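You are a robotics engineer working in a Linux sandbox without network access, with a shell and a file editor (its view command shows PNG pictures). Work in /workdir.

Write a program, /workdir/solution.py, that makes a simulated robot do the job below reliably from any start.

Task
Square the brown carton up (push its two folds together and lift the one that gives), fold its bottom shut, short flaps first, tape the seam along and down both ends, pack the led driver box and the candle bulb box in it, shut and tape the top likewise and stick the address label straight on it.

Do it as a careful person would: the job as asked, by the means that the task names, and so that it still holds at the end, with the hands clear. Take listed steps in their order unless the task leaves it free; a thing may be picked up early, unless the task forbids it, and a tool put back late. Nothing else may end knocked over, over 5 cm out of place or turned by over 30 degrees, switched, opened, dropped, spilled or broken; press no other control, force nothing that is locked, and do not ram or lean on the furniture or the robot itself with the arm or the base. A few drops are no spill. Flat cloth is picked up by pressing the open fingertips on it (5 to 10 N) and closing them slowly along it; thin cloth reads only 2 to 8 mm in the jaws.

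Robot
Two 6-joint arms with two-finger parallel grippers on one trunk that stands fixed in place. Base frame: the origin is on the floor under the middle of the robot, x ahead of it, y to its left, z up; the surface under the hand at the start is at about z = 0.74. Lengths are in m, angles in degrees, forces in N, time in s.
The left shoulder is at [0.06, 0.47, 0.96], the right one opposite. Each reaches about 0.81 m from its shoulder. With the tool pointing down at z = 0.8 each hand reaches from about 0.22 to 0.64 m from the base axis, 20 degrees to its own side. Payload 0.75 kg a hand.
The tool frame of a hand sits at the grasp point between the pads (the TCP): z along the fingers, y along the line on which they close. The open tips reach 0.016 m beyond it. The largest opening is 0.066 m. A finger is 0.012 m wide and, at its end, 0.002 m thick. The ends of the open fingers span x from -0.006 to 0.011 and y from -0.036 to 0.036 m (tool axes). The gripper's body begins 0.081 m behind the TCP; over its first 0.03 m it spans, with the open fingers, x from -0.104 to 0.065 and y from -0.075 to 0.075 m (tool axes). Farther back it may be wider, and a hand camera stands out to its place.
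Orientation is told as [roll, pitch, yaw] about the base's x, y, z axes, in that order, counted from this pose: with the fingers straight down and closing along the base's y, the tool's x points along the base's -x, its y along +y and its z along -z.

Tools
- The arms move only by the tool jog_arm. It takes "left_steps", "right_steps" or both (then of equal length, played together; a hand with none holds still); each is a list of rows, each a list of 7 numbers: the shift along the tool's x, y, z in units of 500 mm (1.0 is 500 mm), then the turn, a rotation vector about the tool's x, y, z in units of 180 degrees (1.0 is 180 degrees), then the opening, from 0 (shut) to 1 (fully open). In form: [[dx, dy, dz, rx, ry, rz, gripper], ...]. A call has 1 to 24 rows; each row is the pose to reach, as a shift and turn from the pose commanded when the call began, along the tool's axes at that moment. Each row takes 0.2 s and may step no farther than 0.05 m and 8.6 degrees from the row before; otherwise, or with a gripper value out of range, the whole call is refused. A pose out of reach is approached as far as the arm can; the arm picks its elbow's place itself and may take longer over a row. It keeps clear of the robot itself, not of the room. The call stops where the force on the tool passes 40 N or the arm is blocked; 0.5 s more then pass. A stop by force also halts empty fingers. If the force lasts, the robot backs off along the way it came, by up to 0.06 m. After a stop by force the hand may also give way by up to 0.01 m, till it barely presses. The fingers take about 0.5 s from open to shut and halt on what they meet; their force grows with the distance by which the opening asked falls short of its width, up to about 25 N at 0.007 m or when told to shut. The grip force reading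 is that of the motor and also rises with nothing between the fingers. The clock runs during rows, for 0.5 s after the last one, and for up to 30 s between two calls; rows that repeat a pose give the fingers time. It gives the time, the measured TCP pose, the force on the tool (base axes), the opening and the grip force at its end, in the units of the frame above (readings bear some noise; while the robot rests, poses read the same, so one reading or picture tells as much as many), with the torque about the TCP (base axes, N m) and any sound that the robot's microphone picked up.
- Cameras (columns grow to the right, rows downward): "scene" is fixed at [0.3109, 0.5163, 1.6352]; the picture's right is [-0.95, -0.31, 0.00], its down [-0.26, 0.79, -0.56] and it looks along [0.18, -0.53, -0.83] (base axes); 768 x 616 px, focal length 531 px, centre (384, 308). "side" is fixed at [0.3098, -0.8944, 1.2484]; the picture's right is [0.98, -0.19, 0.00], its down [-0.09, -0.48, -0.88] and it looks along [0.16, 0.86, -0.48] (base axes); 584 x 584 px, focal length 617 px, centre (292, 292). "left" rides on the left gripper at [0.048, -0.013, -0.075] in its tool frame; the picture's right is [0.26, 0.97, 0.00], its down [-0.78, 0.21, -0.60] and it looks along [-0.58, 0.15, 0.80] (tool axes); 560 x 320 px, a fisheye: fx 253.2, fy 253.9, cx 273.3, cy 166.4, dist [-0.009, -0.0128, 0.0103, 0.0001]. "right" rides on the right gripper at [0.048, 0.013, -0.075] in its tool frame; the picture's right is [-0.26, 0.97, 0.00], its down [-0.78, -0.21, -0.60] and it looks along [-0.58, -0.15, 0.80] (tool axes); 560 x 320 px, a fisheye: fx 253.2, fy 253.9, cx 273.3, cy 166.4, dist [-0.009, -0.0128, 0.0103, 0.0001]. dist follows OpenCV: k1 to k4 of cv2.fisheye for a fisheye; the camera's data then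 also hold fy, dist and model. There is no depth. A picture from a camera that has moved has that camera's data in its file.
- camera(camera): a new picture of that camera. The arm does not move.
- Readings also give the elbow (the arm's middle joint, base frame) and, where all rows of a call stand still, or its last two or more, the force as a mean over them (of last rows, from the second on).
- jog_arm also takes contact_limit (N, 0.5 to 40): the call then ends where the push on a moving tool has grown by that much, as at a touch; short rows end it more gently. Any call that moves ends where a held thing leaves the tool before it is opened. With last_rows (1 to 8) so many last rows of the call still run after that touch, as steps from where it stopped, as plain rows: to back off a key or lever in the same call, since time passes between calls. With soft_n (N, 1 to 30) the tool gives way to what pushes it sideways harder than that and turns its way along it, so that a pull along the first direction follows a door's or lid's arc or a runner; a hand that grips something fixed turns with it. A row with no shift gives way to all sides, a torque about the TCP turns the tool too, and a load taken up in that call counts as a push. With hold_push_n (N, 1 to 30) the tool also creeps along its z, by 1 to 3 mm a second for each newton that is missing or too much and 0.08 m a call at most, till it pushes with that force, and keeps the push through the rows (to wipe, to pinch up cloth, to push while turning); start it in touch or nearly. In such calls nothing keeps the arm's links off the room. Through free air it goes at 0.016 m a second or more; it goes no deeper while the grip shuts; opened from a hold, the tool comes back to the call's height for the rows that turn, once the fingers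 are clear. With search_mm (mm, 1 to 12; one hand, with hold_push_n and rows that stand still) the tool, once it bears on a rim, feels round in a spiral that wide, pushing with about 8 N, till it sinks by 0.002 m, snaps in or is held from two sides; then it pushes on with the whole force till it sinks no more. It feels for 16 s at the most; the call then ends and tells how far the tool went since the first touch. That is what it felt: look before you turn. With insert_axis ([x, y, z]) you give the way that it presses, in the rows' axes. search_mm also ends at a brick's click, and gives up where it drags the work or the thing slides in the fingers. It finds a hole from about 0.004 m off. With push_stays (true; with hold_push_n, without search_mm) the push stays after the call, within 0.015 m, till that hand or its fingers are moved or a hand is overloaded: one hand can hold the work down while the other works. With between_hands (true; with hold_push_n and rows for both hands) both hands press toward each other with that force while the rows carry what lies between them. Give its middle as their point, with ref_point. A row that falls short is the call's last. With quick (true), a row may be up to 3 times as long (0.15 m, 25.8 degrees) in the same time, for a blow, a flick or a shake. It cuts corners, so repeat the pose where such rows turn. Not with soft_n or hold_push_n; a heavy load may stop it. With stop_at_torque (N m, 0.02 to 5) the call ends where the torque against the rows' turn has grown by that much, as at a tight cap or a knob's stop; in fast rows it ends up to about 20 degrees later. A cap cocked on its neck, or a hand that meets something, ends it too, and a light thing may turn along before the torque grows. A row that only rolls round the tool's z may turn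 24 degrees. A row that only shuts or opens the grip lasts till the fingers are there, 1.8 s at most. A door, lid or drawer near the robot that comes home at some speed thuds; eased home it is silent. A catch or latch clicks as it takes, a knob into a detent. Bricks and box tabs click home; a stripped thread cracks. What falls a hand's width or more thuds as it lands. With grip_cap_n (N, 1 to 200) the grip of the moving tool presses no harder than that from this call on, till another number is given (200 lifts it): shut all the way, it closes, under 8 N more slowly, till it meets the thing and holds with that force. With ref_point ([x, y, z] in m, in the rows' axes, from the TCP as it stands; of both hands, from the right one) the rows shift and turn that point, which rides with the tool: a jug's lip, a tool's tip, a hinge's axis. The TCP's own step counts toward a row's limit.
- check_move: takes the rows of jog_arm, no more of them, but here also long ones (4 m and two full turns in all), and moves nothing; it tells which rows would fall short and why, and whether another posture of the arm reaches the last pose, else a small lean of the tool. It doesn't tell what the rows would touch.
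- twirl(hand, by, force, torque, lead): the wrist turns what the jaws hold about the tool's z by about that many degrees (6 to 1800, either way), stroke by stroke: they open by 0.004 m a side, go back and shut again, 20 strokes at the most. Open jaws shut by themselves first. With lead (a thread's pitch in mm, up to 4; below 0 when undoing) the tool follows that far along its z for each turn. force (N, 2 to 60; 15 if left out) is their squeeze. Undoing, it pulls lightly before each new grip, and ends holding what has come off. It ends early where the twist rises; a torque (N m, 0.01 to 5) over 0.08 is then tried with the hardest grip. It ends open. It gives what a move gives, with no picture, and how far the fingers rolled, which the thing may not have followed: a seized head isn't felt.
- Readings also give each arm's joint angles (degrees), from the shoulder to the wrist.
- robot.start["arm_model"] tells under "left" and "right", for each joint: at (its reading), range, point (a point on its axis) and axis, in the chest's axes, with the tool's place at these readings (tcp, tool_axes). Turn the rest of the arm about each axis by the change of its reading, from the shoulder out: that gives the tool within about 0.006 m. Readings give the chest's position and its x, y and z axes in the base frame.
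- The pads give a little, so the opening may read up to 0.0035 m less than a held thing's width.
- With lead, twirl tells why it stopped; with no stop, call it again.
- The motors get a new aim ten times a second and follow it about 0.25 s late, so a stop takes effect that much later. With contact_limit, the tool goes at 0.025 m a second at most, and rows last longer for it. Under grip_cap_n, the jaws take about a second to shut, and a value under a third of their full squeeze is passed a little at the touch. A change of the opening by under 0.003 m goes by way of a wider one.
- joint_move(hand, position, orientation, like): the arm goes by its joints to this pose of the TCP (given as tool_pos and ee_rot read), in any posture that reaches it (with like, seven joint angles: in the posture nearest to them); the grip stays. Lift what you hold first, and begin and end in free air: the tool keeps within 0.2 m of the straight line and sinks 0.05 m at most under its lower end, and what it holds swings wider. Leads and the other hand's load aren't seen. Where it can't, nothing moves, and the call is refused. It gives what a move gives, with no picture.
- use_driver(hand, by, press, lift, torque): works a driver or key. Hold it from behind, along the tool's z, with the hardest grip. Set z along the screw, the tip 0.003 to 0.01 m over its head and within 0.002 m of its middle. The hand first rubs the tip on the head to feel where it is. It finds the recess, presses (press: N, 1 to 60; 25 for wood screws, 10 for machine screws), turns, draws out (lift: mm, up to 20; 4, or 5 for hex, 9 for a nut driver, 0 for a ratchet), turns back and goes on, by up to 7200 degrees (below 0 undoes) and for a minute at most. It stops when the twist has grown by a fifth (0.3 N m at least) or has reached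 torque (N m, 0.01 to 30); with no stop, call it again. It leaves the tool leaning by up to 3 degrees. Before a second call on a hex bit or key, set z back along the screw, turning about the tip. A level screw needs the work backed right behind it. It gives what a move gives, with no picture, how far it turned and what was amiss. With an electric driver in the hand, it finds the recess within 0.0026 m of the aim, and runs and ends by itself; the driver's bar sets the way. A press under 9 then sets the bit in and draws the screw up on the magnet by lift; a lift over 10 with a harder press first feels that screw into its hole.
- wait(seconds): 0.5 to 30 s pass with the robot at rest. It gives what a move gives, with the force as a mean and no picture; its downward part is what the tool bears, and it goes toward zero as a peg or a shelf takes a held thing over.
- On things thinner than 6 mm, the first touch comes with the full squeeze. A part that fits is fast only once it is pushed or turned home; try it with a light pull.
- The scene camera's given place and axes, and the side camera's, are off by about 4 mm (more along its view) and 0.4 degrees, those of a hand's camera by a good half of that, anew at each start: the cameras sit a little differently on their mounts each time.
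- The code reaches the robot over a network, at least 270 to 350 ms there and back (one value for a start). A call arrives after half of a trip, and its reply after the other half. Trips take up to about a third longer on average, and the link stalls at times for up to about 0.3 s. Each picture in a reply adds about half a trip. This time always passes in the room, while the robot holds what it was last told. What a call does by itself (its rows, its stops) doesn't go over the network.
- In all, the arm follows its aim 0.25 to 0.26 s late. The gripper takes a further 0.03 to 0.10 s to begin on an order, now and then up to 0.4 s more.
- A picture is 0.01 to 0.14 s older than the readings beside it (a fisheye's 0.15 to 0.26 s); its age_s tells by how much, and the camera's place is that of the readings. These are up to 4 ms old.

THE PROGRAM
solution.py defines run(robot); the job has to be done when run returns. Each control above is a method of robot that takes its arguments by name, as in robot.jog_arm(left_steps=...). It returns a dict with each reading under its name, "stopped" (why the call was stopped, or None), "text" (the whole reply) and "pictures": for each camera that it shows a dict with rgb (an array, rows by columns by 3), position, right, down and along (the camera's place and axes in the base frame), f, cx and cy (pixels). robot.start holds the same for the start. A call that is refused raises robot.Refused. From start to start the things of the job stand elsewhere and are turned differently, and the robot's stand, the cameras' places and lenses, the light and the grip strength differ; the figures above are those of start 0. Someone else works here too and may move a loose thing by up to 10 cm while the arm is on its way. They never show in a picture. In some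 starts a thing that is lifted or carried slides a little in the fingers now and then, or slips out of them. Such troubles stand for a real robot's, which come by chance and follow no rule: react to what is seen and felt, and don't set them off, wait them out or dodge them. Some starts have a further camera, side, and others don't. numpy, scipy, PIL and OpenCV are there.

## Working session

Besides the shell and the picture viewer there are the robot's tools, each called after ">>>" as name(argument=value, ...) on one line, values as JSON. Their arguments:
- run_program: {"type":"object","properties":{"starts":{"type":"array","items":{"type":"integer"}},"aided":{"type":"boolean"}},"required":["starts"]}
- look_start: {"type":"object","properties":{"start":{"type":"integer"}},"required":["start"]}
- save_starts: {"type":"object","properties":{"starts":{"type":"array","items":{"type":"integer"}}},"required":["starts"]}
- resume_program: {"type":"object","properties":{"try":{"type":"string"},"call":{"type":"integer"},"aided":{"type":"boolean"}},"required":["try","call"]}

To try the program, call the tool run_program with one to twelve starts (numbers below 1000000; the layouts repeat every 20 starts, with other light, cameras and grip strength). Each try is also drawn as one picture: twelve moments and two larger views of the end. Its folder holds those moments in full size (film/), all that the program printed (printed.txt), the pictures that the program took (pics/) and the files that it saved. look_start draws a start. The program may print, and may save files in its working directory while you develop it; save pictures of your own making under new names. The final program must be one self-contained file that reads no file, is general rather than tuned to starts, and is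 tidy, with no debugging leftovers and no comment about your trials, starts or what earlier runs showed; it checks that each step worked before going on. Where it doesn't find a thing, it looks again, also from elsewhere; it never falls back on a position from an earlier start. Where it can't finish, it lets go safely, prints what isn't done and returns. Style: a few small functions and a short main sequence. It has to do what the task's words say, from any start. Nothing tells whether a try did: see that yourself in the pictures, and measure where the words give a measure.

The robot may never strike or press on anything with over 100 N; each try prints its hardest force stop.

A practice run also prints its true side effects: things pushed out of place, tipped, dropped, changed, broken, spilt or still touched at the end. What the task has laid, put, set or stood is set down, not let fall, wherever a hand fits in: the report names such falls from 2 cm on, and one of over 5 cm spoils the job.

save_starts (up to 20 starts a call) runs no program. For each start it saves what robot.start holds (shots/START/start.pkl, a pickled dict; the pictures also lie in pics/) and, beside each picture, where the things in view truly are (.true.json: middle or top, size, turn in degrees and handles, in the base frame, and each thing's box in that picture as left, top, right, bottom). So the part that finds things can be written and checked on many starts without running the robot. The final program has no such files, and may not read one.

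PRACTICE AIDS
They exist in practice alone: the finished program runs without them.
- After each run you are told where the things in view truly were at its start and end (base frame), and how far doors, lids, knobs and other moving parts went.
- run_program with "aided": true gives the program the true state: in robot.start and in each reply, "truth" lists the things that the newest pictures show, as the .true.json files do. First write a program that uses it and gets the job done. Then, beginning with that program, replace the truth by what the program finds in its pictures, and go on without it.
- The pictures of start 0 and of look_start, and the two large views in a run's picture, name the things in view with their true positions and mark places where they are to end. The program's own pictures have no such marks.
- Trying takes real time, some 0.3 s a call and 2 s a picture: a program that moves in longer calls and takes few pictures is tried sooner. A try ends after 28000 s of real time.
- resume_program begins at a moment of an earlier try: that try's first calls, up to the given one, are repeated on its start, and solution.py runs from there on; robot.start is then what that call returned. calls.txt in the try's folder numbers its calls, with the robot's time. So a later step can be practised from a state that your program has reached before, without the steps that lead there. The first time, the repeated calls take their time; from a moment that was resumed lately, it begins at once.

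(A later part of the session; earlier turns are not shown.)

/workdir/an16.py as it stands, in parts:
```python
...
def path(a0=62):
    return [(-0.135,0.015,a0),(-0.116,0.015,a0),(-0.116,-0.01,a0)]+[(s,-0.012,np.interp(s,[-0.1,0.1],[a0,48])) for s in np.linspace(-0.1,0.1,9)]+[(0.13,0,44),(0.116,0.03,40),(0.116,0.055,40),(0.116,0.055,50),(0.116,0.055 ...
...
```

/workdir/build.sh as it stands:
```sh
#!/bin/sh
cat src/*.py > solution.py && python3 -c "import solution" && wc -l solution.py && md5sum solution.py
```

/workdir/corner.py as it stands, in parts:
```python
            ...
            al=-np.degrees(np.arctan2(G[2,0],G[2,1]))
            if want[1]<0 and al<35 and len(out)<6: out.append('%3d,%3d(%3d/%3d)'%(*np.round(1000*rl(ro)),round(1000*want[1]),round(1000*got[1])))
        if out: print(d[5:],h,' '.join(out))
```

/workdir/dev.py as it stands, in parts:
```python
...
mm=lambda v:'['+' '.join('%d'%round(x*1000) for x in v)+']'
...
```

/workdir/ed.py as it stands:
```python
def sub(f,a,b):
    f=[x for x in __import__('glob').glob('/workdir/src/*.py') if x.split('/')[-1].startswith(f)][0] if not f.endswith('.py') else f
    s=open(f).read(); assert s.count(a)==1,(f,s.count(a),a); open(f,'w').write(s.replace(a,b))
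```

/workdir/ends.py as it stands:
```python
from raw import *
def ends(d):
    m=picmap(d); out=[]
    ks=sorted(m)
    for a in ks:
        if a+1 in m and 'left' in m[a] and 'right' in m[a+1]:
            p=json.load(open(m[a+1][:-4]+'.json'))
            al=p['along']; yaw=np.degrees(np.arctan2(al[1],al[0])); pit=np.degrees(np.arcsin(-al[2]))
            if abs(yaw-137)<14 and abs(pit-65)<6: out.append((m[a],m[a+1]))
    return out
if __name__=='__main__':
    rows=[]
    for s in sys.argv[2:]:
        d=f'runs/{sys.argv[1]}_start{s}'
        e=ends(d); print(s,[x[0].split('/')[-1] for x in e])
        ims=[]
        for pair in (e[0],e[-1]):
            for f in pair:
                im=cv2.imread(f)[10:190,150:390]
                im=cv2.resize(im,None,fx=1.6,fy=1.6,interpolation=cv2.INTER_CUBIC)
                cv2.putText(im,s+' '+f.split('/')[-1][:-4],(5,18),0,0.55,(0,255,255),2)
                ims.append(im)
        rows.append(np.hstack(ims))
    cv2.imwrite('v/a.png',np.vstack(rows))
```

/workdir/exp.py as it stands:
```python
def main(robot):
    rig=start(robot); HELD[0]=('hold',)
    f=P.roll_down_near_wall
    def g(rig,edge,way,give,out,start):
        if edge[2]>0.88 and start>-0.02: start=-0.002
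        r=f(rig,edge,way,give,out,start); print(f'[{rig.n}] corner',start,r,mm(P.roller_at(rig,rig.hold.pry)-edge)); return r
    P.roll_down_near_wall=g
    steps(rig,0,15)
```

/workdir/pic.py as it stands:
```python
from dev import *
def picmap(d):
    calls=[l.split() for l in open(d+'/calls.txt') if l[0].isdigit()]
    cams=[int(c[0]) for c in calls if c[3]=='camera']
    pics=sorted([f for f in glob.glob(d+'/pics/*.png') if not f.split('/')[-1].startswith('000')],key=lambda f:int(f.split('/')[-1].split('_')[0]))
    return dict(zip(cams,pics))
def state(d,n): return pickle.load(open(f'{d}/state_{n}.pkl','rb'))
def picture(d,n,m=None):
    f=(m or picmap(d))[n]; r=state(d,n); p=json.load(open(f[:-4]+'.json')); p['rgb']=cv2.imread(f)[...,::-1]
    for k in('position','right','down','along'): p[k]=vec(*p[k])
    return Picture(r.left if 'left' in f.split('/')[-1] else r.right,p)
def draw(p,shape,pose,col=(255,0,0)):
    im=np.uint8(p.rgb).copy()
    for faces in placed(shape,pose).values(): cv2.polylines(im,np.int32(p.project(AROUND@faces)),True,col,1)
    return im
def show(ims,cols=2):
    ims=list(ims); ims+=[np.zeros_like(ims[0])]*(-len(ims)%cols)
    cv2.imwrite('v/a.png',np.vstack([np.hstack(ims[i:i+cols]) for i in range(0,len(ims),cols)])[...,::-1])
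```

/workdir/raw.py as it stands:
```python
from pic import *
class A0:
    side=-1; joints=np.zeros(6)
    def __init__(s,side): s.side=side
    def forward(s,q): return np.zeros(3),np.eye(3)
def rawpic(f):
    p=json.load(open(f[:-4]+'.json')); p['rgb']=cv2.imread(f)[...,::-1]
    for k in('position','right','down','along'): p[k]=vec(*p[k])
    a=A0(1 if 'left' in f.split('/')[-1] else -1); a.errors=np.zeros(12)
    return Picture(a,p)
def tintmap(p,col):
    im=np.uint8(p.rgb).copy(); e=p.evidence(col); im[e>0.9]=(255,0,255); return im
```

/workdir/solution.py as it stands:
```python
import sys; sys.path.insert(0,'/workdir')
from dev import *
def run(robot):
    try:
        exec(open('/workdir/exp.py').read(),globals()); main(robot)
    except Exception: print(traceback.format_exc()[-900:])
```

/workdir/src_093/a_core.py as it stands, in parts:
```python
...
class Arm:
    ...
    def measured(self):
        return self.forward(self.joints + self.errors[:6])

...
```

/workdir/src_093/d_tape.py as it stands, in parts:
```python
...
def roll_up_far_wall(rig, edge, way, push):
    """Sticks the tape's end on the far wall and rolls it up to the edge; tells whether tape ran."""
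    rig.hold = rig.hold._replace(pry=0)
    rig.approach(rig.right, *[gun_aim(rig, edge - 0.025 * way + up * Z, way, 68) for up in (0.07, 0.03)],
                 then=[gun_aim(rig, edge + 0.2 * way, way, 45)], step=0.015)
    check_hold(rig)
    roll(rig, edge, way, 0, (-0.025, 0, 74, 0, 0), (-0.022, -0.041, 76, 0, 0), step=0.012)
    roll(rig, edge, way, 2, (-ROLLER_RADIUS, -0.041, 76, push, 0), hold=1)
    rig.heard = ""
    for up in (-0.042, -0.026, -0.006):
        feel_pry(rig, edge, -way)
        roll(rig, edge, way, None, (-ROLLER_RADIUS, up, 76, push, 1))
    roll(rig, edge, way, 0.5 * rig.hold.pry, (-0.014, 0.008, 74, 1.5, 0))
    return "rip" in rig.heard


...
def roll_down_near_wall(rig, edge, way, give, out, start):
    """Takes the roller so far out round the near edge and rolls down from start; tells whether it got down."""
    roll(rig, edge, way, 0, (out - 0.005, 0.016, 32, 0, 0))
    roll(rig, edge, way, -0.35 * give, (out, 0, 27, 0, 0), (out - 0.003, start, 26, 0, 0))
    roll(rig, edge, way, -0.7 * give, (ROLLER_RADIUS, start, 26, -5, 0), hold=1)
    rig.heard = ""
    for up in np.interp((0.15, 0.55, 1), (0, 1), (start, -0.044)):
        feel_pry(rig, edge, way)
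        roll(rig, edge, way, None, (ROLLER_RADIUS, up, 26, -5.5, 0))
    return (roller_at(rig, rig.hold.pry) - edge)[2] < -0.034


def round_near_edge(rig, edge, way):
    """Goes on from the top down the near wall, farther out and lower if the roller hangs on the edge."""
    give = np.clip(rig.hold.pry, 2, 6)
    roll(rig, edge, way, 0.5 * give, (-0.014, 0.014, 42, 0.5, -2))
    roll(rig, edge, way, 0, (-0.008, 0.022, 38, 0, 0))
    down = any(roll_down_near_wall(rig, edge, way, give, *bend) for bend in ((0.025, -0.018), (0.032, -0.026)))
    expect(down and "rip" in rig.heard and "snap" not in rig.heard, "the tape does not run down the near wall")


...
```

>>> run_program(starts=[312,288,209,218,34,110], aided=true)

```text
start 312: the program ran to its end; ended at 1475 s after 582 calls; force stops 0; side effects: none; picture: runs/111_start312/film.png
truly, at the start (base frame, m): brown carton middle [0.481, 0.231, 0.742], turned 110.0 degrees; led driver box middle [0.354, -0.21, 0.76], turned 61.0 degrees; brown carton inside top [0.523, 0.247, 0.813], turned 110.0 degrees; candle bulb box middle [0.464, -0.198, 0.76], turned -86.0 degrees; address label middle [0.663, -0.159, 0.815], turned -88.0 degrees; brown carton left top flap middle [0.414, 0.174, 0.748], turned to 0.0 degrees (shut 90.0, open 0.0); brown carton front top flap middle [0.4, 0.201, 0.742], turned to 0.0 degrees (shut 90.0, open 0.0); brown carton left wall middle [0.492, 0.203, 0.748], turned to 2.0 degrees (shut 90.0, open 0.0); brown carton back top flap middle [0.352, 0.332, 0.751], turned to 0.0 degrees (shut 90.0, open 0.0); brown carton right top flap middle [0.345, 0.362, 0.744], turned to -0.0 degrees (shut 90.0, open 0.0); brown carton back wall middle [0.432, 0.362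, 0.751], turned to 178.0 degrees (shut 90.0, open 0.0); brown carton left bottom flap middle [0.569, 0.232, 0.748], turned to 0.0 degrees (shut 90.0, open 0.0); brown carton front bottom flap middle [0.562, 0.261, 0.742], turned to 0.0 degrees (shut 90.0, open 0.0); brown carton right wall middle [0.422, 0.391, 0.744], turned to 2.0 degrees (shut 90.0, open 0.0); brown carton back bottom flap middle [0.513, 0.392, 0.751], turned to 0.0 degrees (shut 90.0, open 0.0); brown carton right bottom flap middle [0.499, 0.419, 0.744], turned to -0.0 degrees (shut 90.0, open 0.0)
truly, at the end (base frame, m): brown carton middle [0.362, -0.116, 0.792], turned 155.0 degrees; led driver box middle [0.395, -0.096, 0.767], turned 157.0 degrees; brown carton inside top [0.393, -0.051, 0.748], turned 155.0 degrees; candle bulb box middle [0.428, -0.033, 0.767], turned -25.0 degrees; address label middle [0.663, -0.159, 0.815], turned -88.0 degrees; red banana plug middle [0.569, -0.511, 0.746], turned 0.0 degrees; brown carton front top flap middle [0.377, -0.084, 0.843], turned to 90.2 degrees (shut 90.0, open 0.0); red banana plug middle [0.611, -0.511, 0.746], turned 0.0 degrees
truly, parts that move: brown carton left top flap turns from 90 (shut) to 0 (open) degrees: 0 at the start, 0 to 97.8 on the way, 90 at the end; brown carton front top flap turns from 90 (shut) to 0 (open) degrees: 0 at the start, -69.2 to 90.4 on the way, 90.2 at the end; brown carton left wall turns from 90 (shut) to 0 (open) degrees: 2 at the start, 2 to 135 on the way, 87.2 at the end; brown carton back top flap turns from 90 (shut) to 0 (open) degrees: 0 at the start, -70.3 to 90.5 on the way, 90.3 at the end; brown carton right top flap turns from 90 (shut) to 0 (open) degrees: -0 at the start, -0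 to 172 on the way, 94.4 at the end; brown carton back wall turns from 90 (shut) to 0 (open) degrees: 178 at the start, 45 to 178 on the way, 92.8 at the end; brown carton left bottom flap turns from 90 (shut) to 0 (open) degrees: 0 at the start, 0 to 172 on the way, 89.9 at the end; brown carton front bottom flap turns from 90 (shut) to 0 (open) degrees: 0 at the start, -0.7 to 91 on the way, 90.1 at the end

start 288: the program ran to its end; ended at 1282 s after 491 calls; force stops 0; side effects: none; picture: runs/111_start288/film.png
truly, at the start (base frame, m): brown carton middle [0.472, 0.078, 0.742], turned -101.0 degrees; led driver box middle [0.332, -0.424, 0.76], turned 95.0 degrees; brown carton inside top [0.428, 0.086, 0.813], turned -101.0 degrees; candle bulb box middle [0.425, -0.349, 0.76], turned 80.0 degrees; address label middle [0.576, -0.324, 0.815], turned -79.0 degrees; brown carton back bottom flap middle [0.36, -0.043, 0.751], turned to 0.0 degrees (shut 90.0, open 0.0); brown carton right bottom flap middle [0.358, -0.073, 0.744], turned to -0.0 degrees (shut 90.0, open 0.0); brown carton front bottom flap middle [0.387, 0.094, 0.742], turned to 0.0 degrees (shut 90.0, open 0.0); brown carton left bottom flap middle [0.396, 0.123, 0.748], turned to 0.0 degrees (shut 90.0, open 0.0); brown carton back wall middle [0.445, -0.059, 0.751], turned to 178.0 degrees (shut 90.0, open 0.0); brown carton right wall middle [0.439, -0.089, 0.744], turned to 2.0 degrees (shut 90.0, open 0.0); label feeder middle [0.601, -0.319, 0.777], turned -79.0 degrees; brown carton left wall middle [0.477, 0.107, 0.748], turned to 2.0 degrees (shut 90.0, open 0.0); brown carton back top flap middle [0.53, -0.076, 0.751], turned to 0.0 degrees (shut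 90.0, open 0.0); brown carton front top flap middle [0.556, 0.061, 0.742], turned to 0.0 degrees (shut 90.0, open 0.0); brown carton left top flap middle [0.558, 0.092, 0.748], turned to 0.0 degrees (shut 90.0, open 0.0)
truly, at the end (base frame, m): brown carton middle [0.326, -0.1, 0.792], turned 158.0 degrees; led driver box middle [0.359, -0.078, 0.767], turned 161.0 degrees; brown carton inside top [0.353, -0.033, 0.748], turned 158.0 degrees; candle bulb box middle [0.385, -0.012, 0.767], turned 159.0 degrees; address label middle [0.576, -0.324, 0.815], turned -79.0 degrees; red banana plug middle [0.519, -0.661, 0.746], turned 0.0 degrees; label feeder middle [0.601, -0.319, 0.777], turned -79.0 degrees; brown carton front top flap middle [0.339, -0.066, 0.843], turned to 90.3 degrees (shut 90.0, open 0.0)
truly, parts that move: brown carton back bottom flap turns from 90 (shut) to 0 (open) degrees: 0 at the start, 0 to 91 on the way, 90.1 at the end; brown carton right bottom flap turns from 90 (shut) to 0 (open) degrees: -0 at the start, -0 to 172 on the way, 89.7 at the end; brown carton front bottom flap turns from 90 (shut) to 0 (open) degrees: 0 at the start, -1.2 to 91 on the way, 90.1 at the end; brown carton left bottom flap turns from 90 (shut) to 0 (open) degrees: 0 at the start, 0 to 172 on the way, 89.9 at the end; brown carton back wall turns from 90 (shut) to 0 (open) degrees: 178 at the start, 45 to 178 on the way, 92.8 at the end; brown carton right wall turns from 90 (shut) to 0 (open) degrees: 2 at the start, 2 to 135.1 on the way, 87.2 at the end; brown carton left wall turns from 90 (shut) to 0 (open) degrees: 2 at the start, 2 to 135 on the way, 87.2 at the end; brown carton back top flap turns from 90 (shut) to 0 (open) degrees: 0 at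 the start, -69.8 to 90.5 on the way, 90.3 at the end

start 209: the program ran to its end; ended at 1350 s after 532 calls; force stops 0; side effects: none; picture: runs/111_start209/film.png
truly, at the start (base frame, m): brown carton middle [0.467, 0.124, 0.742], turned 144.0 degrees; led driver box middle [0.503, -0.119, 0.76], turned 82.0 degrees; brown carton inside top [0.493, 0.16, 0.813], turned 144.0 degrees; candle bulb box middle [0.388, -0.267, 0.76], turned 111.0 degrees; address label middle [0.607, -0.171, 0.815], turned -110.0 degrees; brown carton back top flap middle [0.303, 0.136, 0.751], turned to 0.0 degrees (shut 90.0, open 0.0); brown carton back wall middle [0.353, 0.206, 0.751], turned to 178.0 degrees (shut 90.0, open 0.0); brown carton right top flap middle [0.281, 0.157, 0.744], turned to -0.0 degrees (shut 90.0, open 0.0); brown carton right wall middle [0.329, 0.224, 0.744], turned to 2.0 degrees (shut 90.0, open 0.0); brown carton front top flap middle [0.416, 0.054, 0.742], turned to 0.0 degrees (shut 90.0, open 0.0); brown carton left top flap middle [0.443, 0.04, 0.748], turned to 0.0 degrees (shut 90.0, open 0.0); brown carton back bottom flap middle [0.404, 0.276, 0.751], turned to 0.0 degrees (shut 90.0, open 0.0); brown carton left wall middle [0.491, 0.106, 0.748], turned to 2.0 degrees (shut 90.0, open 0.0); brown carton right bottom flap middle [0.377, 0.291, 0.744], turned to -0.0 degrees (shut 90.0, open 0.0); brown carton front bottom flap middle [0.517, 0.194, 0.742], turned to 0.0 degrees (shut 90.0, open 0.0); brown carton left bottom flap middle [0.539, 0.173, 0.748], turned to 0.0 degrees (shut 90.0, open 0.0)
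truly, at the end (base frame, m): brown carton middle [0.323, -0.097, 0.792], turned 159.0 degrees; led driver box middle [0.361, -0.07, 0.767], turned 158.0 degrees; brown carton inside top [0.349, -0.03, 0.748], turned 159.0 degrees; candle bulb box middle [0.387, -0.005, 0.767], turned 158.0 degrees; address label middle [0.607, -0.171, 0.815], turned -110.0 degrees; red banana plug middle [0.519, -0.561, 0.746], turned 0.0 degrees; red banana plug middle [0.561, -0.561, 0.746], turned 0.0 degrees; brown carton front top flap middle [0.336, -0.064, 0.843], turned to 90.3 degrees (shut 90.0, open 0.0)
truly, parts that move: brown carton back top flap turns from 90 (shut) to 0 (open) degrees: 0 at the start, -70.5 to 90.4 on the way, 90.3 at the end; brown carton back wall turns from 90 (shut) to 0 (open) degrees: 178 at the start, 45 to 178 on the way, 92.8 at the end; brown carton right top flap turns from 90 (shut) to 0 (open) degrees: -0 at the start, -0 to 172 on the way, 92.7 at the end; brown carton right wall turns from 90 (shut) to 0 (open) degrees: 2 at the start, 2 to 135 on the way, 87.2 at the end; brown carton front top flap turns from 90 (shut) to 0 (open) degrees: 0 at the start, -67.3 to 90.4 on the way, 90.3 at the end; brown carton left top flap turns from 90 (shut) to 0 (open) degrees: 0 at the start, 0 to 98 on the way, 90 at the end; brown carton back bottom flap turns from 90 (shut) to 0 (open) degrees: 0 at the start, 0 to 90.5 on the way, 90.1 at the end; brown carton left wall turns from 90 (shut) to 0 (open) degrees: 2 at the start, 2 to 135 on the way, 87.2 at the end

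start 218: the program ran to its end; ended at 1321 s after 513 calls; force stops 0; side effects: none; picture: runs/111_start218/film.png
truly, at the start (base frame, m): brown carton middle [0.45, 0.244, 0.742], turned -7.0 degrees; led driver box middle [0.357, -0.017, 0.76], turned 88.0 degrees; brown carton inside top [0.444, 0.2, 0.813], turned -7.0 degrees; candle bulb box middle [0.353, -0.181, 0.76], turned 110.0 degrees; address label middle [0.556, -0.091, 0.815], turned -66.0 degrees; brown carton left bottom flap middle [0.41, 0.166, 0.748], turned to 0.0 degrees (shut 90.0, open 0.0); brown carton left wall middle [0.42, 0.248, 0.748], turned to 2.0 degrees (shut 90.0, open 0.0); brown carton front bottom flap middle [0.439, 0.159, 0.742], turned to 0.0 degrees (shut 90.0, open 0.0); label feeder middle [0.58, -0.08, 0.777], turned -66.0 degrees; brown carton left top flap middle [0.43, 0.33, 0.748], turned to 0.0 degrees (shut 90.0, open 0.0); brown carton front top flap middle [0.46, 0.33, 0.742], turned to 0.0 degrees (shut 90.0, open 0.0); brown carton back bottom flap middle [0.578, 0.142, 0.751], turned to 0.0 degrees (shut 90.0, open 0.0); brown carton back wall middle [0.589, 0.227, 0.751], turned to 178.0 degrees (shut 90.0, open 0.0); brown carton back top flap middle [0.599, 0.313, 0.751], turned to 0.0 degrees (shut 90.0, open 0.0)
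truly, at the end (base frame, m): brown carton middle [0.328, -0.048, 0.792], turned 163.0 degrees; led driver box middle [0.365, -0.022, 0.767], turned 165.0 degrees; brown carton inside top [0.349, 0.021, 0.748], turned 163.0 degrees; candle bulb box middle [0.381, 0.047, 0.767], turned 164.0 degrees; address label middle [0.556, -0.091, 0.815], turned -66.0 degrees; red banana plug middle [0.519, -0.46, 0.746], turned 0.0 degrees; red banana plug middle [0.561, -0.46, 0.746], turned 0.0 degrees; red patch lead middle [0.54, -0.573, 0.742]
truly, parts that move: brown carton left bottom flap turns from 90 (shut) to 0 (open) degrees: 0 at the start, 0 to 172 on the way, 89.9 at the end; brown carton left wall turns from 90 (shut) to 0 (open) degrees: 2 at the start, 2 to 135 on the way, 87.2 at the end; brown carton front bottom flap turns from 90 (shut) to 0 (open) degrees: 0 at the start, -7.4 to 90.9 on the way, 90.1 at the end; brown carton left top flap turns from 90 (shut) to 0 (open) degrees: 0 at the start, 0 to 99.2 on the way, 90 at the end; brown carton front top flap turns from 90 (shut) to 0 (open) degrees: 0 at the start, -71 to 90.4 on the way, 90.2 at the end; brown carton back bottom flap turns from 90 (shut) to 0 (open) degrees: 0 at the start, 0 to 90.7 on the way, 90.1 at the end; brown carton back wall turns from 90 (shut) to 0 (open) degrees: 178 at the start, 45 to 178 on the way, 92.8 at the end; brown carton back top flap turns from 90 (shut) to 0 (open) degrees: 0 at the start, -72.5 to 90.4 on the way, 90.3 at the end

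start 34: the program ran to its end; ended at 1404 s after 540 calls; force stops 0; side effects: none; picture: runs/111_start34/film.png
truly, at the start (base frame, m): brown carton middle [0.448, 0.275, 0.742], turned 64.0 degrees; led driver box middle [0.426, 0.082, 0.76], turned -173.0 degrees; brown carton inside top [0.489, 0.256, 0.813], turned 64.0 degrees; candle bulb box middle [0.4, -0.139, 0.76], turned -80.0 degrees; address label middle [0.571, -0.113, 0.815], turned -95.0 degrees; brown carton left top flap middle [0.361, 0.284, 0.748], turned to 0.0 degrees (shut 90.0, open 0.0); brown carton front top flap middle [0.371, 0.313, 0.742], turned to 0.0 degrees (shut 90.0, open 0.0); brown carton left wall middle [0.435, 0.248, 0.748], turned to 2.0 degrees (shut 90.0, open 0.0); brown carton back top flap middle [0.431, 0.439, 0.751], turned to 0.0 degrees (shut 90.0, open 0.0); brown carton back wall middle [0.509, 0.401, 0.751], turned to 178.0 degrees (shut 90.0, open 0.0); brown carton right top flap middle [0.448, 0.464, 0.744], turned to -0.0 degrees (shut 90.0, open 0.0); brown carton left bottom flap middle [0.51, 0.212, 0.748], turned to 0.0 degrees (shut 90.0, open 0.0); brown carton front bottom flap middle [0.526, 0.238, 0.742], turned to 0.0 degrees (shut 90.0, open 0.0); brown carton right wall middle [0.522, 0.429, 0.744], turned to 2.0 degrees (shut 90.0, open 0.0); brown carton back bottom flap middle [0.587, 0.364, 0.751], turned to 0.0 degrees (shut 90.0, open 0.0); label feeder middle [0.597, -0.115, 0.777], turned -95.0 degrees
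truly, at the end (base frame, m): brown carton middle [0.333, -0.05, 0.792], turned 163.0 degrees; led driver box middle [0.368, -0.023, 0.767], turned 166.0 degrees; brown carton inside top [0.354, 0.019, 0.748], turned 163.0 degrees; candle bulb box middle [0.389, 0.046, 0.767], turned -17.0 degrees; address label middle [0.571, -0.113, 0.815], turned -95.0 degrees; red banana plug middle [0.469, -0.461, 0.746], turned 0.0 degrees; red banana plug middle [0.511, -0.461, 0.746], turned 0.0 degrees; red patch lead middle [0.49, -0.573, 0.742]; blue banana plug middle [0.559, -0.571, 0.746], turned 0.0 degrees; yellow banana plug middle [0.469, -0.711, 0.746], turned 0.0 degrees; blue banana plug middle [0.601, -0.571, 0.746], turned 0.0 degrees
truly, parts that move: brown carton left top flap turns from 90 (shut) to 0 (open) degrees: 0 at the start, 0 to 100.2 on the way, 90 at the end; brown carton front top flap turns from 90 (shut) to 0 (open) degrees: 0 at the start, -69.9 to 90.4 on the way, 90.3 at the end; brown carton left wall turns from 90 (shut) to 0 (open) degrees: 2 at the start, 2 to 135 on the way, 87.2 at the end; brown carton back top flap turns from 90 (shut) to 0 (open) degrees: 0 at the start, -69.7 to 90.5 on the way, 90.3 at the end; brown carton back wall turns from 90 (shut) to 0 (open) degrees: 178 at the start, 45 to 178 on the way, 92.8 at the end; brown carton right top flap turns from 90 (shut) to 0 (open) degrees: -0 at the start, -0 to 172 on the way, 94.5 at the end; brown carton left bottom flap turns from 90 (shut) to 0 (open) degrees: 0 at the start, 0 to 172 on the way, 89.9 at the end; brown carton front bottom flap turns from 90 (shut) to 0 (open) degrees: 0 at the start, -7.8 to 90.9 on the way, 90.1 at the end

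start 110: the program ran to its end; ended at 1605 s after 610 calls; force stops 0; side effects: none; picture: runs/111_start110/film.png
truly, at the start (base frame, m): brown carton middle [0.378, 0.083, 0.742], turned 9.0 degrees; led driver box middle [0.314, -0.302, 0.76], turned 55.0 degrees; brown carton inside top [0.385, 0.039, 0.813], turned 9.0 degrees; candle bulb box middle [0.453, -0.313, 0.76], turned 69.0 degrees; address label middle [0.622, -0.304, 0.815], turned -84.0 degrees; brown carton left wall middle [0.348, 0.078, 0.748], turned to 2.0 degrees (shut 90.0, open 0.0); label feeder middle [0.648, -0.301, 0.777], turned -84.0 degrees; brown carton left bottom flap middle [0.362, -0.003, 0.748], turned to 0.0 degrees (shut 90.0, open 0.0); brown carton left top flap middle [0.335, 0.16, 0.748], turned to 0.0 degrees (shut 90.0, open 0.0); brown carton front bottom flap middle [0.392, -0.002, 0.742], turned to 0.0 degrees (shut 90.0, open 0.0); brown carton front top flap middle [0.364, 0.168, 0.742], turned to 0.0 degrees (shut 90.0, open 0.0); blue tape gun middle [0.66, -0.474, 0.769], turned -3.0 degrees; brown carton back wall middle [0.516, 0.106, 0.751], turned to 178.0 degrees (shut 90.0, open 0.0); red banana plug middle [0.519, -0.611, 0.746], turned 0.0 degrees; brown carton back bottom flap middle [0.53, 0.021, 0.751], turned to 0.0 degrees (shut 90.0, open 0.0); brown carton back top flap middle [0.502, 0.191, 0.751], turned to 0.0 degrees (shut 90.0, open 0.0)
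truly, at the end (base frame, m): brown carton middle [0.334, -0.096, 0.792], turned 158.0 degrees; led driver box middle [0.372, -0.076, 0.767], turned 161.0 degrees; brown carton inside top [0.361, -0.03, 0.748], turned 158.0 degrees; candle bulb box middle [0.394, -0.009, 0.767], turned 157.0 degrees; address label middle [0.622, -0.304, 0.815], turned -84.0 degrees; red banana plug middle [0.519, -0.611, 0.746], turned 0.0 degrees; red banana plug middle [0.561, -0.611, 0.746], turned 0.0 degrees; brown carton front top flap middle [0.347, -0.063, 0.843], turned to 90.3 degrees (shut 90.0, open 0.0)
truly, parts that move: brown carton left wall turns from 90 (shut) to 0 (open) degrees: 2 at the start, 2 to 135 on the way, 87.2 at the end; brown carton left bottom flap turns from 90 (shut) to 0 (open) degrees: 0 at the start, 0 to 172 on the way, 89.8 at the end; brown carton left top flap turns from 90 (shut) to 0 (open) degrees: 0 at the start, 0 to 99.3 on the way, 90 at the end; brown carton front bottom flap turns from 90 (shut) to 0 (open) degrees: 0 at the start, -7.3 to 90.9 on the way, 90.1 at the end; brown carton front top flap turns from 90 (shut) to 0 (open) degrees: 0 at the start, -71.1 to 90.4 on the way, 90.3 at the end; brown carton back wall turns from 90 (shut) to 0 (open) degrees: 178 at the start, 45 to 178 on the way, 92.8 at the end; brown carton back bottom flap turns from 90 (shut) to 0 (open) degrees: 0 at the start, 0 to 90.7 on the way, 90.1 at the end; brown carton back top flap turns from 90 (shut) to 0 (open) degrees: 0 at the start, -69.2 to 90.5 on the way, 90.3 at the end
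```

```bash
cd /workdir && cp solution_093.py solution.py; for d in runs/111_*; do echo $d; grep -h "corner\|tints\|^[a-z]\|STOP\|FAIL" $d/log.txt | cut -c1-140; done; sed -i 's/len(out)<6/len(out)<10/; s/h+22/h+19/' corner.py; python3 corner.py 111; python3 - <<'E'
from ends import *
ims=[]
for i in (0,1):
  for run in sorted(glob.glob('runs/111_*')):
    f=ends(run)[i][0]
    im=cv2.imread(f)[70:180,200:330]
    im=cv2.resize(im,None,fx=2,fy=2,interpolation=cv2.INTER_CUBIC)
    cv2.putText(im,run[5:],(5,18),0,0.55,(255,0,0),2); ims.append(im[...,::-1])
show(ims,6)
E
```

```text
runs/111_start110
[289] corner -0.002 True [-13 3 -42]
    tints [30 32 32 32 33 34 36 36 37 38] [39 40 39 39] [25 23 23 23]
[498] corner -0.018 True [-13 2 -43]
  STOPPED 511 jog_arm stopped in row 9 (right hand): the held thing left the tool; the commanded pose is now the measured one
tape the top: stopped in row 9 (right hand): the held thing left the tool; the commanded pose is now the measured one
tape the top: the tape gun is not back in its place
[581] corner -0.018 True [-14 1 -40]
    tints [34 33 35 36 36 36 35 36 35 46] [40 39 39 38] [22 22 21 21]
runs/111_start209
[294] corner -0.002 False [11 -9 -22]
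[300] corner -0.026 True [-13 1 -43]
    tints [40 41 43 43 44 45 45 45 43 40] [40 39 39 38] [20 20 19 18]
[505] corner -0.018 True [-12 0 -43]
    tints [40 41 42 44 43 42 41 41 40 44] [40 39 39 38] [20 21 19 18]
runs/111_start218
[277] corner -0.002 True [-13 1 -43]
    tints [31 32 34 34 34 35 35 34 35 39] [40 40 40 39] [16 16 16 13]
[485] corner -0.018 True [-12 1 -42]
    tints [38 38 38 39 40 39 38 37 37 39] [40 40 39 38] [17 18 15 15]
runs/111_start288
[248] corner -0.002 False [11 -10 -18]
[254] corner -0.026 True [-12 -1 -43]
    tints [32 34 34 34 37 41 43 45 46 47] [40 40 40 40] [24 23 23 23]
[462] corner -0.018 True [-13 1 -42]
    tints [34 34 36 38 41 41 43 43 44 46] [40 40 40 39] [23 22 21 21]
runs/111_start312
[307] corner -0.002 False [12 -10 -19]
[313] corner -0.026 True [-13 3 -42]
tape the bottom: the tape does not run down the near wall
    tints [31 32 32 33 34 34 35 35 34 37] [41 40 40 27] [19 19 18 18]
pack the led driver box: the led driver box has moved
pack the led driver box: the led driver box is not in the carton
[555] corner -0.018 True [-14 -1 -41]
    tints [34 36 36 37 38 36 36 35 35 39] [40 40 39 27] [22 24 23 21]
runs/111_start34
[303] corner -0.002 False [14 -10 -20]
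[309] corner -0.026 True [-13 1 -42]
    tints [33 35 35 35 36 36 37 36 36 38] [5 28 37 36] [21 20 19 19]
[515] corner -0.018 True [-13 0 -43]
    tints [34 35 35 36 36 35 34 34 33 42] [33 32 30 29] [19 19 16 16]
111_start110 278  25, -6( -2/ -4)  13, -6( -2/ -2)  13,-10( -8/ -7)  14,-25(-25/-26)  13,-41(-44/-42)
111_start110 487  24,-19(-18/-19)  13,-22(-18/-19)  14,-23(-22/-21)  13,-30(-32/-30)  13,-42(-44/-43)
111_start110 570  28,-21(-18/-19)  13,-21(-18/-18)  13,-22(-22/-20)  12,-28(-32/-31)  13,-38(-44/-40)
111_start209 283  19,  4( -2/ -3) -17, 12( -2/ -1) -23, 18( -8/ -3) -25, 10(-25/-13) -29, 10(-44/-22)  26,-20(-26/-27)  11,-30(-26/-27)  12,-31(-29/-30)  12,-35(-36/-35)  12,-44(-44/-43)
111_start209 494  19,-11(-18/-19)  14,-22(-18/-19)  12,-22(-22/-22)  13,-32(-32/-32)  13,-42(-44/-43)
111_start218 266  16, -9( -2/ -4)  13,-15( -2/ -5)  14,-23( -8/ -9)  14,-38(-25/-24)  12,-57(-44/-43)
111_start218 474  20,-17(-18/-19)  14,-21(-18/-19)  12,-23(-22/-20)  12,-31(-32/-29)  14,-44(-44/-42)
111_start288 237  24, -1( -2/ -4) -13,  9( -2/  3) -18, 11( -8/ -3) -22, 10(-25/-10) -25,  9(-44/-18)  29,-25(-26/-28)  14,-28(-26/-27)  14,-29(-29/-29)  13,-34(-36/-34)  13,-43(-44/-43)
111_start288 451  27,-16(-18/-18)  13,-18(-18/-19)  13,-19(-22/-21)  13,-26(-32/-28)  12,-37(-44/-42)
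111_start312 296  23,  2( -2/ -3) -11,  9( -2/  0) -17, 14( -8/ -3) -21, 10(-25/-14) -24, 10(-44/-19)  31,-22(-26/-26)  14,-25(-26/-26)  13,-27(-29/-28)  13,-31(-36/-35)  13,-39(-44/-42)
111_start312 544  27,-14(-18/-19)  13,-14(-18/-18)  13,-15(-22/-19)  12,-23(-32/-30)  15,-35(-44/-41)
111_start34 292  18,  0( -2/ -3) -19,  9( -2/  2) -24, 13( -8/ -3) -27, 10(-25/-10) -32, 10(-44/-20)  28,-27(-26/-29)  13,-34(-26/-29)  12,-34(-29/-28)  14,-40(-36/-37)  13,-46(-44/-42)
111_start34 504  17,-15(-18/-19)  14,-24(-18/-16)  14,-27(-22/-21)  15,-39(-32/-30)  12,-48(-44/-43)
```

View /workdir/v/a.png

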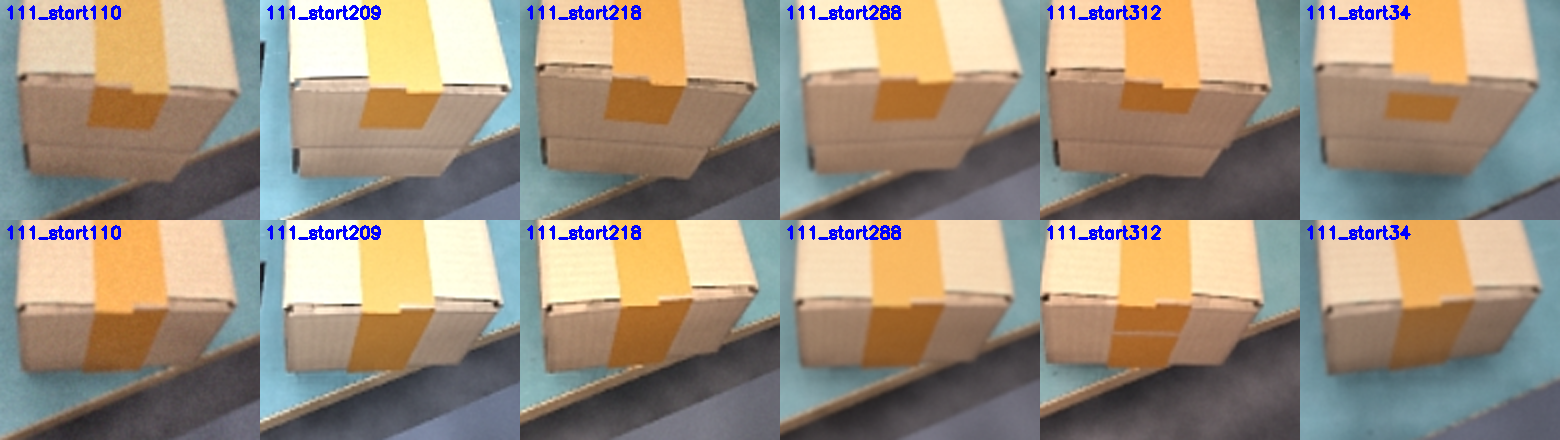

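```bash
cd /workdir && python3 - <<'E'
from raw import *
d='runs/111_start110'
for n in range(503,520):
    if os.path.exists(f'{d}/state_{n}.pkl'):
        r=state(d,n); g=r.truth['blue tape gun']; print(n,mm(r.right.measured()[0]),'w%.1f'%(r.right.width*1e3),'gun',mm(g['centre']),g['yaw'],g.get('tilt'),g['foot_top_z'],[l for l in r.last['text'].split('\n') if l.startswith('heard')])
r=state(d,500); print(r.home)
r=state(d,608); print(r.truth['blue tape gun'])
E
python3 - <<'E'
import sys; sys.path.insert(0,'/workdir')
from ed import *
sub('d','''    rig.heard = ""
    for up in np.interp((0.15, 0.55, 1), (0, 1), (start, -0.044)):''','''    for up in np.interp((0.15, 0.55, 1), (0, 1), (start, -0.047)):''')
sub('d','''    down = any(roll_down_near_wall(rig, edge, way, give, *bend) for bend in ((0.025, -0.018), (0.032, -0.026)))''','''    rig.heard = ""
    down = any(roll_down_near_wall(rig, edge, way, give, *bend) for bend in ((0.025, -0.016), (0.032, -0.022)))''')
sub('d','''[2] < -0.034''','''[2] < -0.035''')
E
./build.sh; grep -n "def roll_down_near_wall" -A24 solution.py
```

```text
503 [156 62 1056] w22.0 gun [187 40 1027] -22.0 90 [0.867, 1.187] []
504 [157 61 1152] w22.0 gun [187 39 1124] -21.0 91 [0.964, 1.285] []
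505 [126 -19 1149] w22.0 gun [156 -42 1122] -22.0 90 [0.962, 1.282] []
506 [126 -20 1149] w22.0 gun [157 -42 1122] -22.0 90 [0.962, 1.281] []
507 [126 -20 1149] w22.0 gun [157 -43 1122] -22.0 90 [0.962, 1.282] []
510 [505 -491 1036] w21.7 gun [549 -471 1030] 3.0 25 [0.938, 1.123] []
511 [576 -493 944] w0.0 gun [519 -514 769] -10.0 0 [0.74, 0.798] ['heard: thud']
512 [577 -493 960] w0.0 gun [519 -514 769] -10.0 0 [0.74, 0.798] []
513 [578 -493 961] w0.0 gun [519 -514 769] -10.0 0 [0.74, 0.798] []
514 [578 -493 961] w0.0 gun [519 -514 769] -10.0 0 [0.74, 0.798] []
515 [578 -493 962] w0.0 gun [519 -514 769] -10.0 0 [0.74, 0.798] []
516 [578 -493 963] w0.0 gun [519 -514 769] -10.0 0 [0.74, 0.798] []
517 [578 -493 963] w0.0 gun [519 -514 769] -10.0 0 [0.74, 0.798] []
518 [577 -493 962] w53.0 gun [519 -514 769] -10.0 0 [0.74, 0.798] []
519 [555 -496 1004] w53.0 gun [519 -514 769] -10.0 0 [0.74, 0.798] []
Thing(centre=array([ 0.648 , -0.4748,  0.769 ]), u=array([0.9963, 0.0859, 0.    ]))
1722 solution.py
f446b3506dfc218bc13fcf14dd255343  solution.py
1274:def roll_down_near_wall(rig, edge, way, give, out, start):
1275-    """Takes the roller so far out round the near edge and rolls down from start; tells whether it got down."""
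1276-    roll(rig, edge, way, 0, (out - 0.005, 0.016, 32, 0, 0))
1277-    roll(rig, edge, way, -0.35 * give, (out, 0, 27, 0, 0), (out - 0.003, start, 26, 0, 0))
1278-    roll(rig, edge, way, -0.7 * give, (ROLLER_RADIUS, start, 26, -5, 0), hold=1)
1279-    for up in np.interp((0.15, 0.55, 1), (0, 1), (start, -0.047)):
1280-        feel_pry(rig, edge, way)
1281-        roll(rig, edge, way, None, (ROLLER_RADIUS, up, 26, -5.5, 0))
1282-    return (roller_at(rig, rig.hold.pry) - edge)[2] < -0.035
1283-
1284-
1285-def round_near_edge(rig, edge, way):
1286-    """Goes on from the top down the near wall, farther out and lower if the roller hangs on the edge."""
1287-    give = np.clip(rig.hold.pry, 2, 6)
1288-    roll(rig, edge, way, 0.5 * give, (-0.014, 0.014, 42, 0.5, -2))
1289-    roll(rig, edge, way, 0, (-0.008, 0.022, 38, 0, 0))
1290-    rig.heard = ""
1291-    down = any(roll_down_near_wall(rig, edge, way, give, *bend) for bend in ((0.025, -0.016), (0.032, -0.022)))
1292-    expect(down and "rip" in rig.heard and "snap" not in rig.heard, "the tape does not run down the near wall")
1293-
1294-
1295-def cut_tape(rig, edge, way):
1296-    """Tips the blade against the near wall till the tape snaps, and takes the gun away."""
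1297-    for slope in range(40, 65, 4):
1298-        feel_pry(rig, edge, way)Traceback (most recent call last):
  File "<stdin>", line 7, in <module>
  File "/workdir/pic.py", line 7, in state
    def state(d,n): return pickle.load(open(f'{d}/state_{n}.pkl','rb'))
                                       ~~~~^^^^^^^^^^^^^^^^^^^^^^^^^^^
FileNotFoundError: [Errno 2] No such file or directory: 'runs/111_start110/state_608.pkl'
```

```bash
cd /workdir && rm -rf src_094 && cp -r src src_094 && cp solution.py solution_094.py && md5sum solution.py && awk 'length>120' solution.py | wc -l && ls runs | grep -c "_start3\(0[0-9]\|1[01]\)$"
```

```text
f446b3506dfc218bc13fcf14dd255343  solution.py
0
0
```

>>> run_program(starts=[300,301,302,303,304,305,306,307,308,309,310,311])

```text
start 300: the program ran to its end; ended at 1441 s after 554 calls; force stops 0; side effects: none; picture: runs/112_start300/film.png
truly, at the start (base frame, m): brown carton middle [0.434, 0.126, 0.742], turned 52.0 degrees; led driver box middle [0.457, -0.406, 0.76], turned 112.0 degrees; brown carton inside top [0.469, 0.098, 0.813], turned 52.0 degrees; candle bulb box middle [0.475, -0.092, 0.76], turned 158.0 degrees; address label middle [0.589, -0.224, 0.815], turned -106.0 degrees; brown carton left top flap middle [0.351, 0.153, 0.748], turned to 0.0 degrees (shut 90.0, open 0.0); brown carton left wall middle [0.416, 0.102, 0.748], turned to 2.0 degrees (shut 90.0, open 0.0); brown carton front top flap middle [0.367, 0.179, 0.742], turned to 0.0 degrees (shut 90.0, open 0.0); brown carton left bottom flap middle [0.481, 0.051, 0.748], turned to 0.0 degrees (shut 90.0, open 0.0); label feeder middle [0.613, -0.231, 0.777], turned -106.0 degrees; brown carton front bottom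 flap middle [0.502, 0.072, 0.742], turned to 0.0 degrees (shut 90.0, open 0.0); brown carton back top flap middle [0.453, 0.289, 0.751], turned to 0.0 degrees (shut 90.0, open 0.0); brown carton back wall middle [0.521, 0.236, 0.751], turned to 178.0 degrees (shut 90.0, open 0.0); brown carton back bottom flap middle [0.589, 0.182, 0.751], turned to 0.0 degrees (shut 90.0, open 0.0); brown carton right top flap middle [0.475, 0.31, 0.744], turned to -0.0 degrees (shut 90.0, open 0.0); brown carton right wall middle [0.54, 0.259, 0.744], turned to 2.0 degrees (shut 90.0, open 0.0)
truly, at the end (base frame, m): brown carton middle [0.415, 0.056, 0.792], turned -160.0 degrees; led driver box middle [0.428, 0.095, 0.767], turned -160.0 degrees; brown carton inside top [0.39, 0.123, 0.748], turned -160.0 degrees; candle bulb box middle [0.402, 0.16, 0.767], turned -159.0 degrees; address label middle [0.384, 0.121, 0.845], turned -69.0 degrees; brown carton back top flap middle [0.371, 0.155, 0.843], turned to 90.2 degrees (shut 90.0, open 0.0); brown carton back wall middle [0.359, 0.188, 0.792], turned to 92.8 degrees (shut 90.0, open 0.0); brown carton left top flap middle [0.45, 0.144, 0.839], turned to 89.9 degrees (shut 90.0, open 0.0); brown carton right top flap middle [0.324, 0.101, 0.837], turned to 93.8 degrees (shut 90.0, open 0.0); red banana plug middle [0.569, -0.56, 0.746], turned 0.0 degrees; brown carton front top flap middle [0.403, 0.09, 0.843], turned to 90.3 degrees (shut 90.0, open 0.0); brown carton left wall middle [0.482, 0.158, 0.792], turned to 87.2 degrees (shut 90.0, open 0.0); brown carton back bottom flap middle [0.371, 0.155, 0.742], turned to 90.0 degrees (shut 90.0, open 0.0); brown carton right wall middle [0.292, 0.087, 0.792], turned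 to 87.2 degrees (shut 90.0, open 0.0)
truly, parts that move: brown carton left top flap turns from 90 (shut) to 0 (open) degrees: 0 at the start, 0 to 98 on the way, 89.9 at the end; brown carton left wall turns from 90 (shut) to 0 (open) degrees: 2 at the start, 2 to 135 on the way, 87.2 at the end; brown carton front top flap turns from 90 (shut) to 0 (open) degrees: 0 at the start, -69.7 to 90.4 on the way, 90.3 at the end; brown carton left bottom flap turns from 90 (shut) to 0 (open) degrees: 0 at the start, 0 to 172 on the way, 89.8 at the end; brown carton front bottom flap turns from 90 (shut) to 0 (open) degrees: 0 at the start, -7.4 to 91.1 on the way, 90 at the end; brown carton back top flap turns from 90 (shut) to 0 (open) degrees: 0 at the start, -69.3 to 90.4 on the way, 90.2 at the end; brown carton back wall turns from 90 (shut) to 0 (open) degrees: 178 at the start, 45 to 178 on the way, 92.8 at the end; brown carton back bottom flap turns from 90 (shut) to 0 (open) degrees: 0 at the start, 0 to 91 on the way, 90 at the end

start 301: the program ran to its end; ended at 1497 s after 573 calls; force stops 0; side effects: none; picture: runs/112_start301/film.png
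truly, at the start (base frame, m): brown carton middle [0.372, 0.15, 0.742], turned 44.0 degrees; led driver box middle [0.319, -0.298, 0.76], turned -125.0 degrees; brown carton inside top [0.403, 0.118, 0.813], turned 44.0 degrees; candle bulb box middle [0.474, -0.255, 0.76], turned 111.0 degrees; address label middle [0.612, -0.301, 0.815], turned -93.0 degrees; brown carton left wall middle [0.351, 0.129, 0.748], turned to 2.0 degrees (shut 90.0, open 0.0); brown carton left bottom flap middle [0.408, 0.07, 0.748], turned to 0.0 degrees (shut 90.0, open 0.0); brown carton front bottom flap middle [0.432, 0.088, 0.742], turned to 0.0 degrees (shut 90.0, open 0.0); brown carton left top flap middle [0.293, 0.189, 0.748], turned to 0.0 degrees (shut 90.0, open 0.0); brown carton front top flap middle [0.313, 0.213, 0.742], turned to 0.0 degrees (shut 90.0, open 0.0); brown carton back wall middle [0.473, 0.247, 0.751], turned to 178.0 degrees (shut 90.0, open 0.0); brown carton back bottom flap middle [0.533, 0.185, 0.751], turned to 0.0 degrees (shut 90.0, open 0.0); brown carton back top flap middle [0.413, 0.309, 0.751], turned to 0.0 degrees (shut 90.0, open 0.0); brown carton right top flap middle [0.438, 0.328, 0.744], turned to -0.0 degrees (shut 90.0, open 0.0); label feeder middle [0.638, -0.302, 0.777], turned -93.0 degrees
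truly, at the end (base frame, m): brown carton middle [0.378, 0.054, 0.792], turned -160.0 degrees; led driver box middle [0.392, 0.095, 0.767], turned 20.0 degrees; brown carton inside top [0.354, 0.121, 0.748], turned -160.0 degrees; candle bulb box middle [0.366, 0.163, 0.767], turned -159.0 degrees; address label middle [0.35, 0.117, 0.845], turned -71.0 degrees; brown carton back top flap middle [0.335, 0.153, 0.843], turned to 90.2 degrees (shut 90.0, open 0.0); brown carton back wall middle [0.323, 0.187, 0.792], turned to 92.8 degrees (shut 90.0, open 0.0); red banana plug middle [0.469, -0.611, 0.746], turned 0.0 degrees; brown carton left top flap middle [0.413, 0.142, 0.839], turned to 89.9 degrees (shut 90.0, open 0.0); red banana plug middle [0.511, -0.611, 0.746], turned 0.0 degrees; brown carton right top flap middle [0.288, 0.099, 0.837], turned to 94.0 degrees (shut 90.0, open 0.0); brown carton left wall middle [0.446, 0.155, 0.792], turned to 87.2 degrees (shut 90.0, open 0.0); brown carton front top flap middle [0.366, 0.088, 0.843], turned to 90.3 degrees (shut 90.0, open 0.0); brown carton back bottom flap middle [0.335, 0.153, 0.742], turned to 90.0 degrees (shut 90.0, open 0.0)
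truly, parts that move: brown carton left wall turns from 90 (shut) to 0 (open) degrees: 2 at the start, 2 to 135 on the way, 87.2 at the end; brown carton left bottom flap turns from 90 (shut) to 0 (open) degrees: 0 at the start, 0 to 172 on the way, 89.7 at the end; brown carton front bottom flap turns from 90 (shut) to 0 (open) degrees: 0 at the start, -7.7 to 91.1 on the way, 90 at the end; brown carton left top flap turns from 90 (shut) to 0 (open) degrees: 0 at the start, 0 to 98.6 on the way, 89.9 at the end; brown carton front top flap turns from 90 (shut) to 0 (open) degrees: 0 at the start, -68.5 to 90.4 on the way, 90.3 at the end; brown carton back wall turns from 90 (shut) to 0 (open) degrees: 178 at the start, 45 to 178 on the way, 92.8 at the end; brown carton back bottom flap turns from 90 (shut) to 0 (open) degrees: 0 at the start, 0 to 90.7 on the way, 90 at the end; brown carton back top flap turns from 90 (shut) to 0 (open) degrees: 0 at the start, -69.4 to 90.5 on the way, 90.2 at the end

start 302: the program ran to its end; ended at 1458 s after 553 calls; force stops 0; side effects: none; picture: runs/112_start302/film.png
truly, at the start (base frame, m): led driver box middle [0.365, -0.377, 0.76], turned 51.0 degrees; brown carton inside top [0.494, 0.124, 0.813], turned -155.0 degrees; candle bulb box middle [0.402, -0.179, 0.76], turned -106.0 degrees; address label middle [0.527, -0.281, 0.815], turned -105.0 degrees; brown carton back bottom flap middle [0.349, 0.103, 0.751], turned to 0.0 degrees (shut 90.0, open 0.0); brown carton right bottom flap middle [0.324, 0.087, 0.744], turned to -0.0 degrees (shut 90.0, open 0.0); brown carton back wall middle [0.386, 0.025, 0.751], turned to 178.0 degrees (shut 90.0, open 0.0); brown carton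 right wall middle [0.358, 0.012, 0.744], turned to 2.0 degrees (shut 90.0, open 0.0); brown carton right top flap middle [0.393, -0.062, 0.744], turned to -0.0 degrees (shut 90.0, open 0.0); brown carton back top flap middle [0.422, -0.053, 0.751], turned to 0.0 degrees (shut 90.0, open 0.0); label feeder middle [0.552, -0.288, 0.777], turned -105.0 degrees; brown carton front bottom flap middle [0.476, 0.162, 0.742], turned to 0.0 degrees (shut 90.0, open 0.0); brown carton left bottom flap middle [0.505, 0.171, 0.748], turned to 0.0 degrees (shut 90.0, open 0.0); brown carton left wall middle [0.54, 0.097, 0.748], turned to 2.0 degrees (shut 90.0, open 0.0); brown carton front top flap middle [0.549, 0.006, 0.742], turned to 0.0 degrees (shut 90.0, open 0.0); brown carton left top flap middle [0.575, 0.022, 0.748], turned to 0.0 degrees (shut 90.0, open 0.0)
truly, at the end (base frame, m): brown carton middle [0.382, 0.056, 0.792], turned -159.0 degrees; led driver box middle [0.392, 0.099, 0.767], turned -158.0 degrees; brown carton inside top [0.356, 0.123, 0.748], turned -159.0 degrees; candle bulb box middle [0.367, 0.165, 0.767], turned 21.0 degrees; address label middle [0.352, 0.116, 0.845], turned -69.0 degrees; brown carton back top flap middle [0.337, 0.154, 0.843], turned to 90.2 degrees (shut 90.0, open 0.0); brown carton back wall middle [0.324, 0.187, 0.792], turned to 92.8 degrees (shut 90.0, open 0.0); brown carton left top flap middle [0.415, 0.144, 0.839], turned to 89.9 degrees (shut 90.0, open 0.0); label feeder middle [0.552, -0.288, 0.777], turned -105.0 degrees; brown carton right top flap middle [0.29, 0.099, 0.835], turned to 96.2 degrees (shut 90.0, open 0.0); brown carton left wall middle [0.448, 0.158, 0.792], turned to 87.2 degrees (shut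 90.0, open 0.0); brown carton front top flap middle [0.369, 0.089, 0.843], turned to 90.3 degrees (shut 90.0, open 0.0); red banana plug middle [0.519, -0.661, 0.746], turned 0.0 degrees; brown carton back bottom flap middle [0.337, 0.154, 0.742], turned to 90.0 degrees (shut 90.0, open 0.0)
truly, parts that move: brown carton back bottom flap turns from 90 (shut) to 0 (open) degrees: 0 at the start, 0 to 90.7 on the way, 90 at the end; brown carton right bottom flap turns from 90 (shut) to 0 (open) degrees: -0 at the start, -0 to 172 on the way, 89.7 at the end; brown carton back wall turns from 90 (shut) to 0 (open) degrees: 178 at the start, 45 to 178 on the way, 92.8 at the end; brown carton right wall turns from 90 (shut) to 0 (open) degrees: 2 at the start, 2 to 135 on the way, 87.2 at the end; brown carton right top flap turns from 90 (shut) to 0 (open) degrees: -0 at the start, -0 to 172 on the way, 96.2 at the end; brown carton back top flap turns from 90 (shut) to 0 (open) degrees: 0 at the start, -70.3 to 90.5 on the way, 90.2 at the end; brown carton front bottom flap turns from 90 (shut) to 0 (open) degrees: 0 at the start, -3.4 to 90.9 on the way, 90 at the end; brown carton left bottom flap turns from 90 (shut) to 0 (open) degrees: 0 at the start, 0 to 172 on the way, 89.8 at the end

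start 303: the program ran to its end; ended at 1627 s after 624 calls; force stops 0; side effects: none; picture: runs/112_start303/film.png
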